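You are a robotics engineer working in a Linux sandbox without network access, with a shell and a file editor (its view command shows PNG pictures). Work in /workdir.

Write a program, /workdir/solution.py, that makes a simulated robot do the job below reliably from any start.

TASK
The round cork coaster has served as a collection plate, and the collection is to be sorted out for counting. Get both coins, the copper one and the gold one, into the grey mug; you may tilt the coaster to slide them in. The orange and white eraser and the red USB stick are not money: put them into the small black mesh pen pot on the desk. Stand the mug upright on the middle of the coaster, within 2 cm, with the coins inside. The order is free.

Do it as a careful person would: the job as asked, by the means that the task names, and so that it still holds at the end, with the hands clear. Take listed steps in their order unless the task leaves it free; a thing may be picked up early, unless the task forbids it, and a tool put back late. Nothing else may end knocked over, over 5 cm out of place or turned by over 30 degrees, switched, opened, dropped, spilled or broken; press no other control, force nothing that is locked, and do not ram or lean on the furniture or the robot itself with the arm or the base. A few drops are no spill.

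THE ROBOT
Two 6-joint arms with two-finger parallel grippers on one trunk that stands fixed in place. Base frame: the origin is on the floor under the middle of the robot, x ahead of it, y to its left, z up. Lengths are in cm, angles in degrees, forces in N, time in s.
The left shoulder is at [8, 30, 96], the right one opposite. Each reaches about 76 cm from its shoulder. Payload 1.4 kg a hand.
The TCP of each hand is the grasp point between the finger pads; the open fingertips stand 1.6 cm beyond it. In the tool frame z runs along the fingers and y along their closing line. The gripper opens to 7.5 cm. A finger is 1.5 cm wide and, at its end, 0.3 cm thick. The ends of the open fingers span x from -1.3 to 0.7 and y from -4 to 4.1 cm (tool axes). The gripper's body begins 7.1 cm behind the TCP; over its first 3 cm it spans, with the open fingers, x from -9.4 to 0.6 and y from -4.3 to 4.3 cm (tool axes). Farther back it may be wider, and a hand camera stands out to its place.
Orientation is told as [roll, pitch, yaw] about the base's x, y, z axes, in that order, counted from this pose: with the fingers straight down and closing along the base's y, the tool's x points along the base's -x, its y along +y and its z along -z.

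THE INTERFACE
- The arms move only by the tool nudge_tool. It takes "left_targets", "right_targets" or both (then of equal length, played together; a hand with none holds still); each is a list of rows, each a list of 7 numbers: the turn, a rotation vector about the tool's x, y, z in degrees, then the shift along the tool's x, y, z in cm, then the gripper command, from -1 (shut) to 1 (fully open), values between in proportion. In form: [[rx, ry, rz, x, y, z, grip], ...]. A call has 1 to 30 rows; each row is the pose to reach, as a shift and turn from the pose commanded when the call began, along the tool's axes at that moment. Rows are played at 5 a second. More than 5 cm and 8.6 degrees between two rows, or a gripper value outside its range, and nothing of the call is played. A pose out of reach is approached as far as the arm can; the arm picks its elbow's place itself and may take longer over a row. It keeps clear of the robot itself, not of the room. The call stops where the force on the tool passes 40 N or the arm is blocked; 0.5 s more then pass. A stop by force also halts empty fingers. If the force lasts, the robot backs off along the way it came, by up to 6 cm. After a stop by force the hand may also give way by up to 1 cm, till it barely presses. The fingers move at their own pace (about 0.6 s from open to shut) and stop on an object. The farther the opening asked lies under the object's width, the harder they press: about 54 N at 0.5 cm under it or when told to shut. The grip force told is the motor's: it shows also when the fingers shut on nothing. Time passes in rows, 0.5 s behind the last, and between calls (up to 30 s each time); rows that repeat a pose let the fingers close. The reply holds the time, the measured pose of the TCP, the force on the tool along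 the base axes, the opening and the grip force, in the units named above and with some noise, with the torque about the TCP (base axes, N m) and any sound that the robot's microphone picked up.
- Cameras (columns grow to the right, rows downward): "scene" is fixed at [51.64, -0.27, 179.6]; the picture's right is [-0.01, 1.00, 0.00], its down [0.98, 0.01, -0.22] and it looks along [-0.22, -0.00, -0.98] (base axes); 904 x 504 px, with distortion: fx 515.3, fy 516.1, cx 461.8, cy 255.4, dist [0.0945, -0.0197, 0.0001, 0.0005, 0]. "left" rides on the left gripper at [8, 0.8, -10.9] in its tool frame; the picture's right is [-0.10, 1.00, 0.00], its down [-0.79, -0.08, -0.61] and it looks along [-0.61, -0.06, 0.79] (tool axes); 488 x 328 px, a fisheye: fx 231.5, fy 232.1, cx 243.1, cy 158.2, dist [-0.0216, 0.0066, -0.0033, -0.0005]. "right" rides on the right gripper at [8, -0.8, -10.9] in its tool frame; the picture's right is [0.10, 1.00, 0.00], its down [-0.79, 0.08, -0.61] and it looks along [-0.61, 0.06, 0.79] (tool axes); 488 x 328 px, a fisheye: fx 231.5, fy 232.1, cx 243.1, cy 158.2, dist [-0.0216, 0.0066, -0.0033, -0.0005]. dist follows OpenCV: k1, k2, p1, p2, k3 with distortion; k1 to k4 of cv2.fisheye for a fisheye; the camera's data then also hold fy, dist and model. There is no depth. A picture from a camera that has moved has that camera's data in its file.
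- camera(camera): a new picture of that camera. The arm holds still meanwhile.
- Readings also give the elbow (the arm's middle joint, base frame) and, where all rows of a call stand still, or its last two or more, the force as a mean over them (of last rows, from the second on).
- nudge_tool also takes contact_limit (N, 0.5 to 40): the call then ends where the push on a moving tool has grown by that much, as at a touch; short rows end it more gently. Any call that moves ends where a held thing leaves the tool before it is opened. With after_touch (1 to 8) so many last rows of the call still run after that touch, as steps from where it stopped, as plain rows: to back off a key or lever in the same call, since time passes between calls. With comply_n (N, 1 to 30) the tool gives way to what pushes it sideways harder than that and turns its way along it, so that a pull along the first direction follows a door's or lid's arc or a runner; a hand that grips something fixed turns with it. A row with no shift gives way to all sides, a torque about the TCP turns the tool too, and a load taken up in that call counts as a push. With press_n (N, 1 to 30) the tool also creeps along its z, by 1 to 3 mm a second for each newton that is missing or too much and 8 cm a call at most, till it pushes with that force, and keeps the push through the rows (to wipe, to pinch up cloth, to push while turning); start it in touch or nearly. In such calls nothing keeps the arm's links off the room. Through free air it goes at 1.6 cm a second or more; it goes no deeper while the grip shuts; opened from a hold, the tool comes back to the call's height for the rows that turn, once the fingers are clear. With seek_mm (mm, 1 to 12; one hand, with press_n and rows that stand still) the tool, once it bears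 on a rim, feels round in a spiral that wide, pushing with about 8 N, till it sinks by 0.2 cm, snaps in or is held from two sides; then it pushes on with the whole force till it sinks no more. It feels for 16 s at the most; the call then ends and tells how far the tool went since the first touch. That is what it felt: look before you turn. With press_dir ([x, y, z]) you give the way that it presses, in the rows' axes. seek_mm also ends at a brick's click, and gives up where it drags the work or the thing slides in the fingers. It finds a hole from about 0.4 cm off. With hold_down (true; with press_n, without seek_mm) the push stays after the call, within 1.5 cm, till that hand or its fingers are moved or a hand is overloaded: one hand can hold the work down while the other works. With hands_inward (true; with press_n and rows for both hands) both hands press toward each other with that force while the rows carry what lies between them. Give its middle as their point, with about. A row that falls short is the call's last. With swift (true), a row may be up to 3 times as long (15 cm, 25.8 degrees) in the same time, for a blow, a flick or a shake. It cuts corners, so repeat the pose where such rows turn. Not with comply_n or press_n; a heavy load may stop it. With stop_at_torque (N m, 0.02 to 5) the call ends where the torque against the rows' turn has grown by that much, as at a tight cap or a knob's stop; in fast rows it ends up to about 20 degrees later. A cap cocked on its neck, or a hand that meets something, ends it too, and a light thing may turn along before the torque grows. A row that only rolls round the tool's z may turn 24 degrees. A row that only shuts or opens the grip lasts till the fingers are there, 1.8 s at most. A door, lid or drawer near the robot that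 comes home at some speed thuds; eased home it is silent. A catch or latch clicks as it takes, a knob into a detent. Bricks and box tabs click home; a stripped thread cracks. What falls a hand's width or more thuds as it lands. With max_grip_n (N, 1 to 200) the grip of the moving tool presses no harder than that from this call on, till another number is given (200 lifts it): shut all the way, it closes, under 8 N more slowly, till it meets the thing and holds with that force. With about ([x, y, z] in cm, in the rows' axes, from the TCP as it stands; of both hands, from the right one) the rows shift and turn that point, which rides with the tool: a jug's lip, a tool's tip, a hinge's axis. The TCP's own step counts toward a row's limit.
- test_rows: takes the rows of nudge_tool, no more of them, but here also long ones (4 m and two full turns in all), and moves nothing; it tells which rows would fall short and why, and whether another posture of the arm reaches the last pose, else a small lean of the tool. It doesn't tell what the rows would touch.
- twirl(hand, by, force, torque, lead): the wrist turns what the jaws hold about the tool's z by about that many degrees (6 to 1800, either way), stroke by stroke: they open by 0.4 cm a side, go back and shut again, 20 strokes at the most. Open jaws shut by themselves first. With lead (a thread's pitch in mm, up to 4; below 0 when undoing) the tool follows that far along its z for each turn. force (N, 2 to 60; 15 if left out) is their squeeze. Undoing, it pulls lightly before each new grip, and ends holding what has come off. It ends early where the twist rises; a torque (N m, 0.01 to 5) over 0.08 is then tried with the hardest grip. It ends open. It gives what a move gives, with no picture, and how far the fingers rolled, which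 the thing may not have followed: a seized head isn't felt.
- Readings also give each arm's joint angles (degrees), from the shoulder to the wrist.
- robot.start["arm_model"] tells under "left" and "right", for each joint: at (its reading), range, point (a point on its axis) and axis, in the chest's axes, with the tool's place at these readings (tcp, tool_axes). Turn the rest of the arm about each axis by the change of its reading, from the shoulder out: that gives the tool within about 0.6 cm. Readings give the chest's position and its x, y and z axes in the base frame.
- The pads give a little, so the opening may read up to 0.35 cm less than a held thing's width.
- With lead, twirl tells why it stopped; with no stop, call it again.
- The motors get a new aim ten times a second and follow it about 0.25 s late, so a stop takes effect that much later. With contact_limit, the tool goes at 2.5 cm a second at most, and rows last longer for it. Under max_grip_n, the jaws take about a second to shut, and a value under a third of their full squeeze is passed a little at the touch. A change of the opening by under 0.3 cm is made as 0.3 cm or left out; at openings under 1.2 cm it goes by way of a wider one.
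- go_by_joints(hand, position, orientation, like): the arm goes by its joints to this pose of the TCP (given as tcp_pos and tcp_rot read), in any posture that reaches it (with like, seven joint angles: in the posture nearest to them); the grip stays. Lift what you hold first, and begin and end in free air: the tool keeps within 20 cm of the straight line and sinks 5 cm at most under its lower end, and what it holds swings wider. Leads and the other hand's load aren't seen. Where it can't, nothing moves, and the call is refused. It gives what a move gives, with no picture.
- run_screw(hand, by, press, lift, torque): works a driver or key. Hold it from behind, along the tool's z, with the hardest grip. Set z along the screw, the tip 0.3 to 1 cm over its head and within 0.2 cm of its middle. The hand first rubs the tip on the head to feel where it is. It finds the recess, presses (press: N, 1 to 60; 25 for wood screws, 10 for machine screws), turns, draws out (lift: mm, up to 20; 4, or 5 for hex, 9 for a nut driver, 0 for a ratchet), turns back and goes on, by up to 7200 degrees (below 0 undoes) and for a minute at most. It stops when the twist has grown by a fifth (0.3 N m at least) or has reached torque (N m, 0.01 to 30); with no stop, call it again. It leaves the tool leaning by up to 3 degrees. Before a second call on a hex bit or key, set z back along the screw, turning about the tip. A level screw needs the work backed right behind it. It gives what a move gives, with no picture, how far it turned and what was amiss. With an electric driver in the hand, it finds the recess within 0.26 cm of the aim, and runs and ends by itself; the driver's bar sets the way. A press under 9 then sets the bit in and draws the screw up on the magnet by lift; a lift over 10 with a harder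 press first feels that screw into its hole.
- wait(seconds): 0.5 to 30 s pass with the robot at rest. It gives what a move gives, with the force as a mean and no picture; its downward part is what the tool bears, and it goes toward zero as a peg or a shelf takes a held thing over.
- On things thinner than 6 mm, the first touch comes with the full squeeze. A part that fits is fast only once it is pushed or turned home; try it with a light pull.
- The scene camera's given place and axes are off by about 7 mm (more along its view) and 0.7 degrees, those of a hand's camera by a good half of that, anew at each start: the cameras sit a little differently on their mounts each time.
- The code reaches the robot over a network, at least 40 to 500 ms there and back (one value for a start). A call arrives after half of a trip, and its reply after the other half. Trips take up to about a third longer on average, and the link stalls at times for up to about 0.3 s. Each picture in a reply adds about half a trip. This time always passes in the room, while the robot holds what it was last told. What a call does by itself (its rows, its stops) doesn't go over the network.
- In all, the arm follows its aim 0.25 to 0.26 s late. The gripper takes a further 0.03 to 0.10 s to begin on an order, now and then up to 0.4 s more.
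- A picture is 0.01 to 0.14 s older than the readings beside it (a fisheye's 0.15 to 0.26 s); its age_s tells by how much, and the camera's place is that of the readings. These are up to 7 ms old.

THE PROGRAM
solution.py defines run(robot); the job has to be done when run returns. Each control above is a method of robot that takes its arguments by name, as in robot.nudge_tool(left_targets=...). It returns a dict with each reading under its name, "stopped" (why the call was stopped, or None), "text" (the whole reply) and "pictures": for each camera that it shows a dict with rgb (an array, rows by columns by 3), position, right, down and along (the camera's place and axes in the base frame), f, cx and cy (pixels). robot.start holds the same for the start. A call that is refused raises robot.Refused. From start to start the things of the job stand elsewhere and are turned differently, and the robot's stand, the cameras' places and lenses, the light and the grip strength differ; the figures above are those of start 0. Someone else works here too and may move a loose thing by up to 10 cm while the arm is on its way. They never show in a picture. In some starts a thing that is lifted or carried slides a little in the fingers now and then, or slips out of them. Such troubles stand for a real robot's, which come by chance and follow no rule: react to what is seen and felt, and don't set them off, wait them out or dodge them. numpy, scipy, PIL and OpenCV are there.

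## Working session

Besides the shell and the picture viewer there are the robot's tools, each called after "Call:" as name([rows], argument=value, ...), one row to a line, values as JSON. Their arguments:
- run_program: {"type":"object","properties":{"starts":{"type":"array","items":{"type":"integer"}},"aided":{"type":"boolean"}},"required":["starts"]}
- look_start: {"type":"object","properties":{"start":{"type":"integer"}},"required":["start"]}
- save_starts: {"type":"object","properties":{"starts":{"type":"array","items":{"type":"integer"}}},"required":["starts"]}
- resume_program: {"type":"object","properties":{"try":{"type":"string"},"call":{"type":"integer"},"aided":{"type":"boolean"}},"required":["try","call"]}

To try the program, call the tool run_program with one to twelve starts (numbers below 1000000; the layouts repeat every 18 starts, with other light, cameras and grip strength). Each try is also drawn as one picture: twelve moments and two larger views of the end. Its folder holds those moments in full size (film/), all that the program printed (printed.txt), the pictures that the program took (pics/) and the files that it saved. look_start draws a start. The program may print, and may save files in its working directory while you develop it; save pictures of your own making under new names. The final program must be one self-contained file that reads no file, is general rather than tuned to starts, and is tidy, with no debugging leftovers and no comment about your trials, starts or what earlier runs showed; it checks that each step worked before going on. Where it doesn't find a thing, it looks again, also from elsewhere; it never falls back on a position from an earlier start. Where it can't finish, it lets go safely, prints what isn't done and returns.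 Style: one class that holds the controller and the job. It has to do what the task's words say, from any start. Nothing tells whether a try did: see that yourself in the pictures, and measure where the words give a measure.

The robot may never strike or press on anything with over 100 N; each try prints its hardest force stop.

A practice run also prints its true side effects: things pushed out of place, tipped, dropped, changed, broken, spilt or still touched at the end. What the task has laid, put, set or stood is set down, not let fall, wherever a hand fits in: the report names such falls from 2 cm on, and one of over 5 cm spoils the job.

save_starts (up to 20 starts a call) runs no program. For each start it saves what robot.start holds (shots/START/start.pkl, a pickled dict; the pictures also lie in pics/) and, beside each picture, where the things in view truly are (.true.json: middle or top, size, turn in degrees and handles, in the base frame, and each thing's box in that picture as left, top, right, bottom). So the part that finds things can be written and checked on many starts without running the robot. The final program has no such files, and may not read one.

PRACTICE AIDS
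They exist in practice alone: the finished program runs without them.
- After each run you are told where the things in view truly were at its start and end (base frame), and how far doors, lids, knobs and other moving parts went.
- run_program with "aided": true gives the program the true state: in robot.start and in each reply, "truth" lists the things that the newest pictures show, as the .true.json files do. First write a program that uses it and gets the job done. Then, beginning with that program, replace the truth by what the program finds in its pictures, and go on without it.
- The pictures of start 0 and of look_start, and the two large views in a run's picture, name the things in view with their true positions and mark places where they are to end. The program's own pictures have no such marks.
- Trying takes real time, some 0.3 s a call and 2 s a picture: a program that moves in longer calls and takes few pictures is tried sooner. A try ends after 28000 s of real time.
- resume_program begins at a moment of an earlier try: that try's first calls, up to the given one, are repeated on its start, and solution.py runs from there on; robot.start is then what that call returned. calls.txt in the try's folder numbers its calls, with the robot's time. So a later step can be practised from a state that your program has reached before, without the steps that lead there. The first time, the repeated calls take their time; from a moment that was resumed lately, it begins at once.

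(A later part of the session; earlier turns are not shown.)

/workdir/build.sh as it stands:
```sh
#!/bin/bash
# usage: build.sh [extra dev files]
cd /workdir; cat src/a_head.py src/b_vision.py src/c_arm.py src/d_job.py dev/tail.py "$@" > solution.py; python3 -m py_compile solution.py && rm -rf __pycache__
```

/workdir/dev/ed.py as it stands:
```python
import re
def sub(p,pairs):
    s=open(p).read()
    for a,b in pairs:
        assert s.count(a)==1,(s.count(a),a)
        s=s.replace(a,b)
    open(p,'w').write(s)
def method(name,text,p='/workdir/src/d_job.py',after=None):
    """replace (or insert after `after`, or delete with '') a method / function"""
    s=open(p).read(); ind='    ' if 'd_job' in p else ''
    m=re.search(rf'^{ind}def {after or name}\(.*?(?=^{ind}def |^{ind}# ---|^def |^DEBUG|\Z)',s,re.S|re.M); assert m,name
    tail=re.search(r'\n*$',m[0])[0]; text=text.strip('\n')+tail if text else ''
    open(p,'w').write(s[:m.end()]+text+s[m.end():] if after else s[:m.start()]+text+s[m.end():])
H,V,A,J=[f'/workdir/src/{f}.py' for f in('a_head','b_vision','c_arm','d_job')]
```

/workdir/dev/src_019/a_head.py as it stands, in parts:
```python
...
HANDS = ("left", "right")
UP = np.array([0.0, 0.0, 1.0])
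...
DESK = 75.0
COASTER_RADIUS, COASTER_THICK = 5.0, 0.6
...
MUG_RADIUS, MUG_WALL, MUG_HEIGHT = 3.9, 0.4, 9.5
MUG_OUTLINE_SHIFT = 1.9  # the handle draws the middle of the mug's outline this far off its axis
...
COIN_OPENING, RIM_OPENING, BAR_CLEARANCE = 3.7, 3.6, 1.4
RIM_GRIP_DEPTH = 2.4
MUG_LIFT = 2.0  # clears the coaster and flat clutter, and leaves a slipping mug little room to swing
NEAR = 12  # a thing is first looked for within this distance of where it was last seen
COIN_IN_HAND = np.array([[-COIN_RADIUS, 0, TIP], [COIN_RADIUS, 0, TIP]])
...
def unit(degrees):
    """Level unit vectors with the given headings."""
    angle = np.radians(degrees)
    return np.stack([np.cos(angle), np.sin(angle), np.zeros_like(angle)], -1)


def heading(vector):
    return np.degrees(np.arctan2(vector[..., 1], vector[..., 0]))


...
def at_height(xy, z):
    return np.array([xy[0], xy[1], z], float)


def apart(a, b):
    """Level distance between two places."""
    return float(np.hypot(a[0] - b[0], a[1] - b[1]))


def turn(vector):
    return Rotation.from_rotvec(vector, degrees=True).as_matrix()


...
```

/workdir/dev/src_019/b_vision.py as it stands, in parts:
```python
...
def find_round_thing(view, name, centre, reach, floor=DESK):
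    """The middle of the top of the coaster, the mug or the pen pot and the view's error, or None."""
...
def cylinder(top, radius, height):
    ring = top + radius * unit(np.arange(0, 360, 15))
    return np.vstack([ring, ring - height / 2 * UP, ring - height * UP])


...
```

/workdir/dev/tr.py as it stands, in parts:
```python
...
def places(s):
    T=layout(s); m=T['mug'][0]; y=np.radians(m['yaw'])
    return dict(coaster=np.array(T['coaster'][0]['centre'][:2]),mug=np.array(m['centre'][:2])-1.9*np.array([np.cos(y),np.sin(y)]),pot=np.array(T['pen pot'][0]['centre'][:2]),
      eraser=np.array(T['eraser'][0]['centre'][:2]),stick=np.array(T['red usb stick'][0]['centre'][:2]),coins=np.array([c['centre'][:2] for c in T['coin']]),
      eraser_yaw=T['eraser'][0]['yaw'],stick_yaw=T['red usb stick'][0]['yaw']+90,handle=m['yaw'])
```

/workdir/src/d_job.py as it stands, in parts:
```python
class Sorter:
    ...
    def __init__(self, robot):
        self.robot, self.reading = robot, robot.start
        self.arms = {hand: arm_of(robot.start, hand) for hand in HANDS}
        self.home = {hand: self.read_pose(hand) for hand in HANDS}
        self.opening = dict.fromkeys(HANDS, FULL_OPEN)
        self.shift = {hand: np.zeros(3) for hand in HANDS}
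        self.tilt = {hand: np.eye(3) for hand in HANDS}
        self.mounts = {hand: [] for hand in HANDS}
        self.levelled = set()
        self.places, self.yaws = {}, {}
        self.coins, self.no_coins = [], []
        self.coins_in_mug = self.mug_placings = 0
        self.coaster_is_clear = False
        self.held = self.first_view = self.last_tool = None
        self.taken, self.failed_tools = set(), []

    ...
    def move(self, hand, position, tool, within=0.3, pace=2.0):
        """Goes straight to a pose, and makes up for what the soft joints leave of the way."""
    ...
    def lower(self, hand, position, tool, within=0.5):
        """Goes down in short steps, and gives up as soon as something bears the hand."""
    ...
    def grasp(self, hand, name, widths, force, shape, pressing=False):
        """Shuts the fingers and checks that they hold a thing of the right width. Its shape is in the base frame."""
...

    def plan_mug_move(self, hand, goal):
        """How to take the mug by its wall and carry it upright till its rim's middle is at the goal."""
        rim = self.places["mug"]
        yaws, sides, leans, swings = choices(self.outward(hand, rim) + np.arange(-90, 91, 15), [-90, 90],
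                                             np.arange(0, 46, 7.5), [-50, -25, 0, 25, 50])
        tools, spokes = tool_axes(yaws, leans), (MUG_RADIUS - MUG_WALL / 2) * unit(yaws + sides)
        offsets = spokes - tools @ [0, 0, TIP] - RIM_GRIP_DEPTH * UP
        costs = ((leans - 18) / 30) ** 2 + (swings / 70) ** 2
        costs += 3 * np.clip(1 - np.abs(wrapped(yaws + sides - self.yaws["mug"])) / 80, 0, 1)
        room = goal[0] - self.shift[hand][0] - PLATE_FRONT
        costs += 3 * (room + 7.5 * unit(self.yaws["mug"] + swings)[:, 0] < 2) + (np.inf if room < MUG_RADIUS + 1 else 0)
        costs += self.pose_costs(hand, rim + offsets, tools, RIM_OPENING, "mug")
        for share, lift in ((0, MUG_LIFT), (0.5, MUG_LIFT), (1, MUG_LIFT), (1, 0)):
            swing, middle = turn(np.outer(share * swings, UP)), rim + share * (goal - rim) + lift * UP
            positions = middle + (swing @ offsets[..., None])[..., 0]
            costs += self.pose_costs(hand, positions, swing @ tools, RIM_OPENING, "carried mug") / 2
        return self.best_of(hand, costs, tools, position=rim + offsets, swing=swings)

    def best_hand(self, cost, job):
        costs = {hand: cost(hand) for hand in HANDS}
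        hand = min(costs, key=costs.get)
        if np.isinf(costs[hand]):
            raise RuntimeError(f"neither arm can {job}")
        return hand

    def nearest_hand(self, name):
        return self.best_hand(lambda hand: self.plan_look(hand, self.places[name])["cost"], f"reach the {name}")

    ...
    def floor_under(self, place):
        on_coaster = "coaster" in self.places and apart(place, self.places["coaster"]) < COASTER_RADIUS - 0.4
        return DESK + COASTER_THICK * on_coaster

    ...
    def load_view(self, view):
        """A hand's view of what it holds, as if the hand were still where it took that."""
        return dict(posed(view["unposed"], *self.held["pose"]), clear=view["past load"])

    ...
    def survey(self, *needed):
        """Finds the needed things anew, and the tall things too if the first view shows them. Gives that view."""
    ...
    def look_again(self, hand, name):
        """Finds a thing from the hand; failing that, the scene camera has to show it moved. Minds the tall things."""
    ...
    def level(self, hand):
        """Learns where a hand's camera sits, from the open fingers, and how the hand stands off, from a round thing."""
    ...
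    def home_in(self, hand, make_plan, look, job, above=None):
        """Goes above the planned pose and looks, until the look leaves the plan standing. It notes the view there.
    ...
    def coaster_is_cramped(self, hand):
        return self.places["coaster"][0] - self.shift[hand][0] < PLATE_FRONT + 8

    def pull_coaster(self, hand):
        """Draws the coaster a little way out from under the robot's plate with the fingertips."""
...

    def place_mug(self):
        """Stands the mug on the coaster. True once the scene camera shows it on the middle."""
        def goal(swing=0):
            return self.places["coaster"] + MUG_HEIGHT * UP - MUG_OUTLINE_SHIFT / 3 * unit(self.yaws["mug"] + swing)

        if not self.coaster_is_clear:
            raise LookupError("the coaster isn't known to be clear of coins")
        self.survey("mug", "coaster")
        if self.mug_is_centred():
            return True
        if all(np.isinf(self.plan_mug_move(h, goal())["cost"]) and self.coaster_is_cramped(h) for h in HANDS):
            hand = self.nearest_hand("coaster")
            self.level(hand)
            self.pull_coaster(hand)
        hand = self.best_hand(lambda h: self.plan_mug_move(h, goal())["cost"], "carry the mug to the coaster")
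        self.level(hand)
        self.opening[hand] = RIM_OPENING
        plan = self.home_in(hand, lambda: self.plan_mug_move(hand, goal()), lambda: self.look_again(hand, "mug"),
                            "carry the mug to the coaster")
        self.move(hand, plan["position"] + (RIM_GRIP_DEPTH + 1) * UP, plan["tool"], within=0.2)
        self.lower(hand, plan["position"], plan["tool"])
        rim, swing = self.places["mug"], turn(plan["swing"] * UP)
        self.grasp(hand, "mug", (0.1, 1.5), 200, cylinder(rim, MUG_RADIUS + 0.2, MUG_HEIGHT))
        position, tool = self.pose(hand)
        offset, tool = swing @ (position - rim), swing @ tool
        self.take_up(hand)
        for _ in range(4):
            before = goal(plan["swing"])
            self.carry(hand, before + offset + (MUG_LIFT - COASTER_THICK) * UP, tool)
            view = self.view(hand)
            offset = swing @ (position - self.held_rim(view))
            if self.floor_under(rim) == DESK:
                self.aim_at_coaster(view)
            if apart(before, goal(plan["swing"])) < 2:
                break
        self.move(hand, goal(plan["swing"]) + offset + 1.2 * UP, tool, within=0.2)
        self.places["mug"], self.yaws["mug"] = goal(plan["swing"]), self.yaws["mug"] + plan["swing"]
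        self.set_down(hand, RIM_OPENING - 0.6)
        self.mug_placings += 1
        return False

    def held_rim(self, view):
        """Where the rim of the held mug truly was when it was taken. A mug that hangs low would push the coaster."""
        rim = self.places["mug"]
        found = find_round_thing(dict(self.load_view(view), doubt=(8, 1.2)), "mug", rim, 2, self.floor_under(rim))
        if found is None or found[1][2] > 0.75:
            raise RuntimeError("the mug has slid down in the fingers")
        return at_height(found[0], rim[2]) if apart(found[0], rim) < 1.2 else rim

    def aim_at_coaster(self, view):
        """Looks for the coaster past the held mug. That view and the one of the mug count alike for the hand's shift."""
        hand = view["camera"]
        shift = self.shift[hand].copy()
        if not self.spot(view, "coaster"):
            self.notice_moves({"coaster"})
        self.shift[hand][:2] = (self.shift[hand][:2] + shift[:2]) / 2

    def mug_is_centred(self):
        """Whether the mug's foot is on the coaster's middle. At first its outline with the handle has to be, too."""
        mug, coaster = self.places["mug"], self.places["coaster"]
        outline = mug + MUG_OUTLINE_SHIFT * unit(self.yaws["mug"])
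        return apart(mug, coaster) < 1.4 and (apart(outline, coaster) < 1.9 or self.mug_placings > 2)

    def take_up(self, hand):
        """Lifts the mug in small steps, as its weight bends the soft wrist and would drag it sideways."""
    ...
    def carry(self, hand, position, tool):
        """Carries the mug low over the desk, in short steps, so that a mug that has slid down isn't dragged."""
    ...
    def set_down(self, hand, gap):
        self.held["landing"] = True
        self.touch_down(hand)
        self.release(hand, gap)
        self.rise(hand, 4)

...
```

```bash
cd /workdir && ./lg 020_start66 122 190 -m | grep -v "travel\|workable\|notice\|survey\|home_in\|best_hand" | cut -c1-120
```

```text
122 . l 3r  -> [34.7,8.8,85.9] [1.4,-24.5,9.3] w=0.6 F=[4.2,-2.2,-4.2]
123 . l 3r  -> [32.2,9.8,85.9] [1.4,-24.2,9.3] w=0.6 F=[4.7,-3.1,-3.3]
125 held_rim <left> => [45.4,2.1,84.5]  [(mug,0.97),(share,0.51,[0.8,0.0,-0.1])]
125 <left> coaster: [33.6,6.2,75.6]  sh[-0.2,0.5,-0.5] [(coaster,0.75),(share,0.4,[0.1,-0.0,-0.0])]
126 . l 1r  -> [32.5,9.7,86.0] [0.9,-24.5,9.3] w=0.6 F=[-2.7,1.6,-3.1]
127 . l 1r  -> [33.0,9.4,86.0] [0.7,-24.4,9.3] w=0.6 F=[-3.5,2.0,-2.7]
127 set_down left 3.00
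128 . l 9r {'press_n': 4} -> [33.4,9.2,84.5] [0.3,-24.7,9.2] w=0.6 F=[-1.6,1.0,2.4]
129 . l 4r {'press_n': 5} -> [33.4,9.1,84.5] [0.3,-24.8,9.3] w=0.6 F=[-2.2,1.2,3.9]
129 release left 3.00
130 . l 2r  -> [34.1,8.5,84.6] [-1.7,-26.2,10.1] w=3.6 F=[-0.6,1.2,3.5]
131 . l 4r  -> [33.9,8.6,87.5] [-0.9,-25.4,10.0] w=3.6 F=[1.4,-2.7,-2.6]
132 . l 2r  -> [34.1,8.5,88.7] [-1.7,-26.1,10.4] w=3.6 F=[0.0,-0.2,-2.6]
132 place_mug
133 . l 12r  -> [39.8,29.8,91.6] [-0.5,-1.0,0.0] w=3.6 F=[-4.9,-0.2,-1.3]
134 . l 2r  -> [40.0,29.9,88.9] [-0.6,-0.6,-0.4] w=3.6 F=[-2.7,-0.3,1.0]
135 <scene> mug: [34.0,5.9,85.1] 310.00 [(mug,0.86)]
136 . l 11r  -> [33.1,9.2,89.4] [1.7,-22.5,3.5] w=3.6 F=[4.0,-3.5,-0.6]
137 . l 1r  -> [33.2,9.1,90.3] [1.3,-24.0,3.5] w=3.6 F=[2.3,-1.9,-1.4]
139 <left> mug: [34.0,5.9,85.1] 310.00 sh[-0.4,0.6,-0.4] [(mug,0.95),(share,0.88,[-0.4,0.3,0.0])]
141 . l 2r  -> [33.8,8.8,88.8] [1.1,-25.2,4.1] w=3.6 F=[-2.2,1.7,0.6]
142 . l 1r  -> [33.5,9.0,88.0] [2.1,-24.5,3.5] w=3.6 F=[0.6,0.4,1.8]
142 lower left [33.1,9.5,84.2] y4/l22/r0
143 . l 2r  -> [33.6,9.0,86.6] [1.9,-24.4,3.7] w=3.6 F=[0.9,-1.4,3.3]
144 . l 2r  -> [33.5,8.9,84.9] [1.8,-24.4,3.4] w=3.6 F=[-0.3,-1.0,0.5]
144 grasp left mug (0.10,1.50) 200 <(72,3)>
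145 . l 2r {'max_grip_n': 200} -> [33.5,8.9,84.9] [1.7,-24.4,3.5] w=0.58 F=[0.8,-0.6,1.6]
145 take_up left
146 . l 1r  -> [33.5,9.0,84.9] [1.9,-24.3,3.4] w=0.58 F=[-1.2,1.6,-1.7]
147 . l 1r  -> [33.0,9.3,85.1] [3.2,-23.0,2.8] w=0.58 F=[-1.4,0.6,-3.4]
148 . l 1r  -> [32.9,9.4,85.4] [3.4,-22.8,2.8] w=0.58 F=[-2.6,2.3,-7.0]
149 . l 1r  -> [33.4,9.0,86.3] [1.9,-24.1,3.3] w=0.58 F=[-0.9,1.0,-5.3]
149 carry left [32.3,10.3,85.9] y4/l23/r-0
150 . l 1r  -> [33.1,9.3,86.7] [1.0,-25.0,3.5] w=0.58 F=[3.6,-3.9,-2.8]
151 . l 1r  -> [32.6,9.8,86.2] [1.6,-24.4,3.4] w=0.58 F=[2.8,-3.4,-3.1]
153 held_rim <left> => [33.5,6.0,85.1]  [(mug,0.98),(share,0.58,[0.6,-0.1,0.0])]
154 . l 1r  -> [32.8,9.8,86.2] [1.6,-24.5,3.5] w=0.58 F=[-3.4,1.7,-1.1]
155 . l 1r  -> [33.2,9.6,86.1] [1.7,-24.6,3.6] w=0.58 F=[-3.2,2.2,-2.4]
155 set_down left 3.00
156 . l 9r {'press_n': 4} -> [33.8,9.2,84.9] [0.8,-25.3,3.8] w=0.58 F=[-0.3,0.0,3.2]
157 . l 4r {'press_n': 5} -> [33.8,9.2,84.9] [0.6,-25.3,3.7] w=0.58 F=[-0.6,0.8,5.2]
157 release left 3.00
158 . l 2r  -> [34.5,8.7,84.9] [-0.8,-26.6,4.3] w=3.58 F=[-1.0,-0.1,2.4]
159 . l 4r  -> [34.2,8.8,87.9] [-0.1,-25.8,4.3] w=3.58 F=[-0.5,0.4,-4.5]
160 . l 1r  -> [34.5,8.6,89.1] [-1.1,-26.6,4.7] w=3.58 F=[0.0,1.1,-2.8]
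160 place_mug
161 . l 11r  -> [39.7,29.8,91.8] [-0.4,-1.0,0.2] w=3.58 F=[-0.3,-0.8,0.4]
162 . l 1r  -> [39.9,29.9,90.8] [-0.3,-0.7,-0.3] w=3.58 F=[0.2,-0.4,2.2]
163 . l 2r  -> [39.8,30.0,88.5] [-0.4,0.1,-0.2] w=3.58 F=[-1.4,0.6,2.2]
164 <scene> coaster: [32.8,6.8,75.6]  [(coaster,0.92)]
165 . l 11r  -> [33.2,9.0,89.0] [2.3,-23.2,2.9] w=3.58 F=[2.2,-0.8,0.2]
166 . l 1r  -> [33.2,9.1,90.0] [1.9,-23.8,3.5] w=3.58 F=[0.1,-0.2,-2.6]
168 <left> mug: [34.0,5.9,85.1] 300.00 sh[-0.4,0.5,-0.4] [(mug,0.93),(share,0.86,[-0.3,0.1,-0.0])]
170 . l 1r  -> [34.0,8.7,89.2] [0.7,-25.8,4.2] w=3.58 F=[1.1,-0.9,2.6]
171 . l 1r  -> [33.6,9.1,88.0] [2.5,-24.5,3.6] w=3.58 F=[3.0,-2.8,1.6]
171 lower left [33.1,9.5,84.2] y4/l22/r0
172 . l 2r  -> [33.4,9.1,86.2] [2.4,-24.3,3.2] w=3.58 F=[-1.1,1.2,2.0]
173 . l 2r  -> [33.6,9.0,84.6] [2.0,-24.8,3.3] w=3.58 F=[0.7,-1.3,1.8]
173 grasp left mug (0.10,1.50) 200 <(72,3)>
174 . l 2r {'max_grip_n': 200} -> [33.5,9.0,84.5] [2.1,-24.7,3.2] w=0.6 F=[0.2,0.1,2.0]
174 take_up left
175 . l 1r  -> [33.3,9.2,84.6] [2.7,-24.1,3.0] w=0.6 F=[-1.9,1.9,-2.4]
176 . l 1r  -> [33.1,9.4,84.8] [3.4,-23.5,2.7] w=0.6 F=[0.7,0.5,-4.9]
177 . l 1r  -> [33.1,9.4,85.1] [3.4,-23.7,2.6] w=0.6 F=[-0.4,0.1,-5.4]
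178 . l 1r  -> [33.4,9.0,86.0] [2.0,-24.8,3.1] w=0.6 F=[0.0,-0.7,-5.6]
178 carry left [31.6,11.0,85.5] y4/l23/r-0
179 . l 2r  -> [32.1,10.2,86.1] [2.0,-24.8,3.1] w=0.6 F=[-0.4,1.5,-4.0]
181 held_rim <left> => [33.4,6.1,85.1]  [(mug,1.02),(share,0.57,[2.0,-0.7,0.0])]
182 . l 1r  -> [32.4,10.3,86.1] [1.9,-25.1,3.2] w=0.6 F=[-2.3,1.8,-1.6]
183 . l 1r  -> [32.5,10.4,85.6] [2.1,-24.3,3.4] w=0.6 F=[-2.9,2.1,-2.5]
183 set_down left 3.00
184 . l 9r {'press_n': 4} -> [33.0,10.0,84.5] [1.3,-25.1,3.4] w=0.6 F=[-0.6,-0.3,2.8]
185 . l 4r {'press_n': 5} -> [33.1,9.9,84.5] [1.2,-25.2,3.5] w=0.6 F=[-2.3,0.1,4.2]
185 release left 3.00
186 . l 2r  -> [33.6,9.5,84.4] [0.1,-26.2,4.1] w=3.6 F=[-1.3,0.1,1.5]
187 . l 4r  -> [33.5,9.5,87.7] [0.4,-25.8,4.1] w=3.6 F=[1.1,-0.3,-2.5]
187 place_mug
188 . l 12r  -> [39.6,29.8,91.9] [-0.7,-1.3,0.0] w=3.6 F=[-6.1,0.2,-1.0]
189 . l 1r  -> [39.9,29.9,90.6] [-0.6,-0.2,-0.3] w=3.6 F=[-3.6,0.1,-0.1]
190 . l 2r  -> [40.0,30.0,88.8] [-0.6,-0.3,-0.3] w=3.6 F=[0.5,-0.5,1.3]
```

```bash
cd /workdir && grep -h held_rim runs/020_start65/log.txt runs/020_start63/log.txt runs/020_start54/log.txt | cut -c1-120; a=$(grep held_rim runs/020_start65/log.txt | sed 's/^\[ *\([0-9]*\).*/\1/' | sed -n '1p;4p;$p' | tr '\n' ' '); b=$(grep held_rim runs/020_start63/log.txt | sed 's/^\[ *\([0-9]*\).*/\1/' | sed -n '1p;3p;4p' | tr '\n' ' '); ./sheet 020_start65 $a 020_start63 $b
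```

```text
[114   153]    held_rim <left> => [36.8,8.6,84.5]  [(mug, 0.76), (share, 0.57, [3.0, -0.9, 0.1])]
[117   156]    held_rim <left> => [36.6,7.7,84.5]  [(mug, 0.75), (share, 0.58, [2.6, -0.8, 0.0])]
[120   159]    held_rim <left> => [36.6,7.9,84.5]  [(mug, 0.78), (share, 0.58, [2.2, -0.6, -0.1])]
[123   161]    held_rim <left> => [36.5,7.9,84.5]  [(mug, 0.7), (share, 0.54, [2.3, -0.6, -0.1])]
[126   164]    held_rim <left> => [36.6,7.9,84.5]  [(mug, 0.67), (share, 0.58, [2.1, -0.5, -0.1])]
[130   168]   held_rim <left> => [36.6,7.6,84.5]  [(mug, 0.61), (share, 0.53, [1.9, -0.2, -0.1])]
[155   203]   held_rim <left> => [25.4,24.5,85.1]  [(mug, 0.83), (share, 0.62, [-0.5, -1.1, 0.2])]
[129   157]    held_rim <right> => [35.6,-25.8,84.5]  [(mug, 0.84), (share, 0.44, [-1.4, -5.3, -1.2])]
[132   159]    held_rim <right> => [35.6,-25.8,84.5]  [(mug, 0.81), (share, 0.41, [-2.4, -5.3, -1.3])]
[135   162]    held_rim <right> => [35.3,-25.5,84.5]  [(mug, 0.76), (share, 0.6, [-0.3, -1.1, 0.0])]
[139   165]   held_rim <right> => [35.6,-25.8,84.5]  [(mug, 0.8), (share, 0.43, [-0.1, -5.6, -1.1])]
[119   179]    held_rim <right> => [38.0,-6.0,84.5]  [(mug, 0.95), (share, 0.63, [-1.4, -0.0, 0.2])]
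[122   183]    held_rim <right> => [38.0,-6.0,84.5]  [(mug, 0.96), (share, 0.66, [-1.0, -0.2, 0.1])]
[125   186]    held_rim <right> => [37.9,-6.1,84.5]  [(mug, 0.71), (share, 0.64, [-0.7, -0.6, 0.3])]
[129   191]   held_rim <right> => [37.9,-6.1,84.5]  [(mug, 0.7), (share, 0.64, [-0.6, -0.7, 0.3])]
```

View /workdir/dev/v.png

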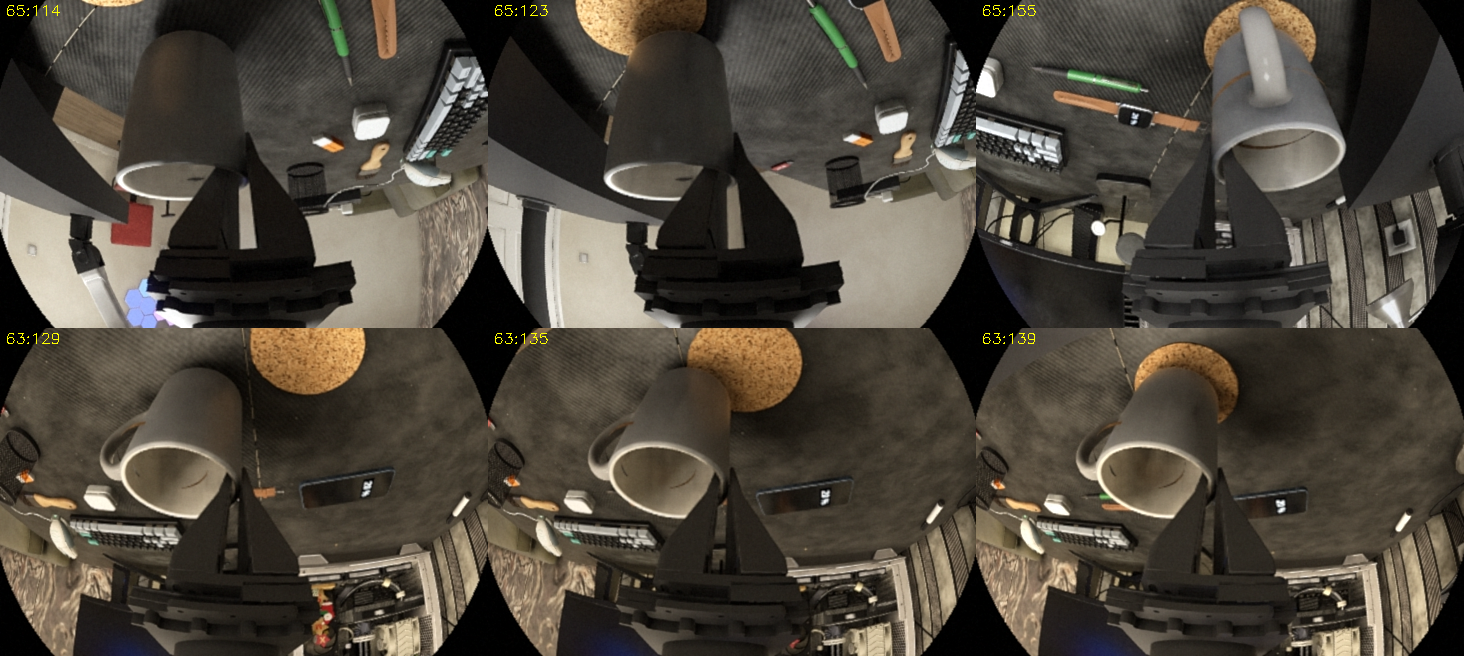

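```bash
cd /workdir && cat > /tmp/e.py <<'EOF'
import sys; sys.path.insert(0,'/workdir/dev')
from ed import *
method('held_rim','''
    def held_rim(self, view):
        """Where the rim of the held mug truly was when it was taken. A mug that hangs low would push the coaster."""
        def find(doubt):
            return find_round_thing(dict(self.load_view(view), doubt=doubt), "mug", rim, 2, self.floor_under(rim))

        rim = self.places["mug"]
        found = find((2, 1.0)) or find((8, 1.2))
        if found is None or found[1][2] > 0.75:
            raise RuntimeError("the mug has slid down in the fingers")
        return at_height(found[0], rim[2]) if apart(found[0], rim) < 1.2 else rim
''')
method('place_mug','''
    def place_mug(self):
        """Stands the mug on the coaster. True once the scene camera shows it on the middle."""
        if not self.coaster_is_clear:
            raise LookupError("the coaster isn't known to be clear of coins")
        self.survey("mug", "coaster")
        if self.mug_is_centred():
            return True
        if self.last_placer and apart(self.places["mug"], self.mug_goal()) < 2.5:
            self.mug_miss[self.last_placer] += 0.7 * (self.places["mug"] - self.mug_goal()) * [1, 1, 0]
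        self.last_placer = None
        if all(np.isinf(self.plan_mug_move(hand)["cost"]) and self.coaster_is_cramped(hand) for hand in HANDS):
            hand = self.nearest_hand("coaster")
            self.level(hand)
            self.pull_coaster(hand)
        hand = self.best_hand(lambda hand: self.plan_mug_move(hand)["cost"], "carry the mug to the coaster")
        self.level(hand)
        self.opening[hand] = RIM_OPENING
        plan = self.home_in(hand, lambda: self.plan_mug_move(hand), lambda: self.look_again(hand, "mug"),
                            "carry the mug to the coaster")
        self.move(hand, plan["position"] + (RIM_GRIP_DEPTH + 1) * UP, plan["tool"], within=0.2)
        self.lower(hand, plan["position"], plan["tool"])
        self.grasp(hand, "mug", (0.1, 1.5), 200, cylinder(self.places["mug"], MUG_RADIUS + 0.2, MUG_HEIGHT))
        self.take_up(hand)
        self.bring_over_coaster(hand, plan["swing"])
        self.set_down(hand, RIM_OPENING - 0.6)
        self.mug_placings, self.last_placer = self.mug_placings + 1, hand
        return False

    def mug_goal(self, swing=0):
        """Where the rim's middle is to be, once the mug has been turned by the swing."""
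        return self.places["coaster"] + MUG_HEIGHT * UP - MUG_OUTLINE_SHIFT / 3 * unit(self.yaws["mug"] + swing)

    def bring_over_coaster(self, hand, swing):
        """Carries the lifted mug till it hangs just over its goal."""
        rim, (position, tool) = self.places["mug"], self.held["pose"]
        twist = turn(swing * UP)
        tool = twist @ tool
        lead = LANDING_DRIFT * unit(heading(tool[:, 1]) - 90) + self.mug_miss[hand]
        offset = twist @ (position - rim) - lead
        for _ in range(4):
            goal = self.mug_goal(swing)
            self.carry(hand, goal + offset + (MUG_LIFT - COASTER_THICK) * UP, tool)
            view = self.view(hand)
            offset = twist @ (position - self.held_rim(view)) - lead
            if self.floor_under(rim) == DESK:
                self.aim_at_coaster(view)
            if apart(goal, self.mug_goal(swing)) < 2:
                break
        self.move(hand, self.mug_goal(swing) + offset + 1.2 * UP, tool, within=0.2)
        self.places["mug"], self.yaws["mug"] = self.mug_goal(swing), self.yaws["mug"] + swing
''')
sub(J,[('''    def plan_mug_move(self, hand, goal):
        """How to take the mug by its wall and carry it upright till its rim's middle is at the goal."""
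        rim = self.places["mug"]
''','''    def plan_mug_move(self, hand):
        """How to take the mug by its wall and carry it upright to the coaster."""
        rim, goal = self.places["mug"], self.mug_goal()
'''),
('''        self.coaster_is_clear = False
        self.held = self.first_view = self.last_tool = None
''','''        self.mug_miss = {hand: np.zeros(3) for hand in HANDS}
        self.coaster_is_clear = False
        self.held = self.first_view = self.last_tool = self.last_placer = None
''')])
sub(H,[('''NEAR = 12''','''LANDING_DRIFT = 0.3  # the soft wrist springs ahead as the mug's weight comes off it
NEAR = 12''')])
EOF
python3 /tmp/e.py; grep -n "plan_mug_move" dev/*.py | head; ./build.sh dev/slip.py; ./lg 020_start71 95 175 | cut -c1-130; ./lg 020_start69 0 100 | grep -c . ; grep -h '!!!' runs/020*/log.txt
```

```text
dev/pl.py:21:    o+=['mug']+[desc(S,S.plan_mug_move(h,S.places['coaster']+9.5*UP)) for h in HANDS]
96 <left> mug: [37.8,-1.4,84.5] 310.00 sh[-1.0,0.3,-0.2] [(mug,0.98),(share,0.92,[-0.3,0.9,0.0])]
100 grasp left mug (0.10,1.50) 200 <(72,3)>
101 take_up left
106 carry left [29.5,22.3,85.4] y1/l15/r0
112 held_rim <left> => [37.5,-1.0,84.5]  [(mug,1.11),(share,0.56,[1.6,-0.1,-0.1])]
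115 held_rim <left> => [37.5,-1.0,84.5]  [(mug,1.09),(share,0.57,[1.8,-0.2,-0.1])]
118 held_rim <left> => [37.5,-1.0,84.5]  [(mug,1.1),(share,0.54,[1.7,0.2,-0.0])]
122 held_rim <left> => [37.5,-1.0,84.5]  [(mug,1.1),(share,0.54,[1.6,0.1,-0.0])]
122 <left> coaster: [30.4,18.0,75.6]  sh[-0.9,0.6,-0.2] [(coaster,0.71),(share,0.41,[-0.1,-0.1,0.0])]
125 set_down left 3.00
129 place_mug
132 <scene> mug: [31.0,17.9,85.1] 310.00 [(mug,0.87)]
135 <left> mug: [31.0,17.9,85.1] 310.00 sh[-0.8,0.5,-0.0] [(mug,1.07),(share,0.86,[0.1,-0.0,0.2])]
139 grasp left mug (0.10,1.50) 200 <(72,3)>
140 take_up left
144 carry left [29.3,22.2,85.9] y4/l15/r0
145 mind_slip left
146 !!! RuntimeError('the mug slid in the fingers')
146 set_down left 3
150 place_mug
153 <scene> mug: [30.2,17.5,85.1] 310.00 [(mug,0.88)]
153 <scene> coaster: [30.2,17.2,75.6]  [(coaster,0.88)]
153 stow eraser
154 <scene> eraser None: [59.9,-5.7,75.6] 314.00 [(0.37,[59.9,-5.7])]
158 <right> eraser: [59.9,-5.7,75.6] 313.00 sh[-1.5,0.8,-0.7] [(0.62,[60.6,-6.5])]
168 <right> eraser: [59.9,-5.7,75.6] 319.00 sh[-1.7,0.5,-0.7] [(0.69,[60.1,-5.5])]
169 straddle right eraser {[59.3,-5.4,76.8] width=2.20 right cost=1.40 y-41/l36/r6} f (1.00,1.10)
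174 => None  [(high,0.07,[0.18,-0.43])]
175 grasp right eraser (0.80,3.00) 25 <(12,3)>
35
[146   177]     !!! RuntimeError('the mug slid in the fingers') 
```

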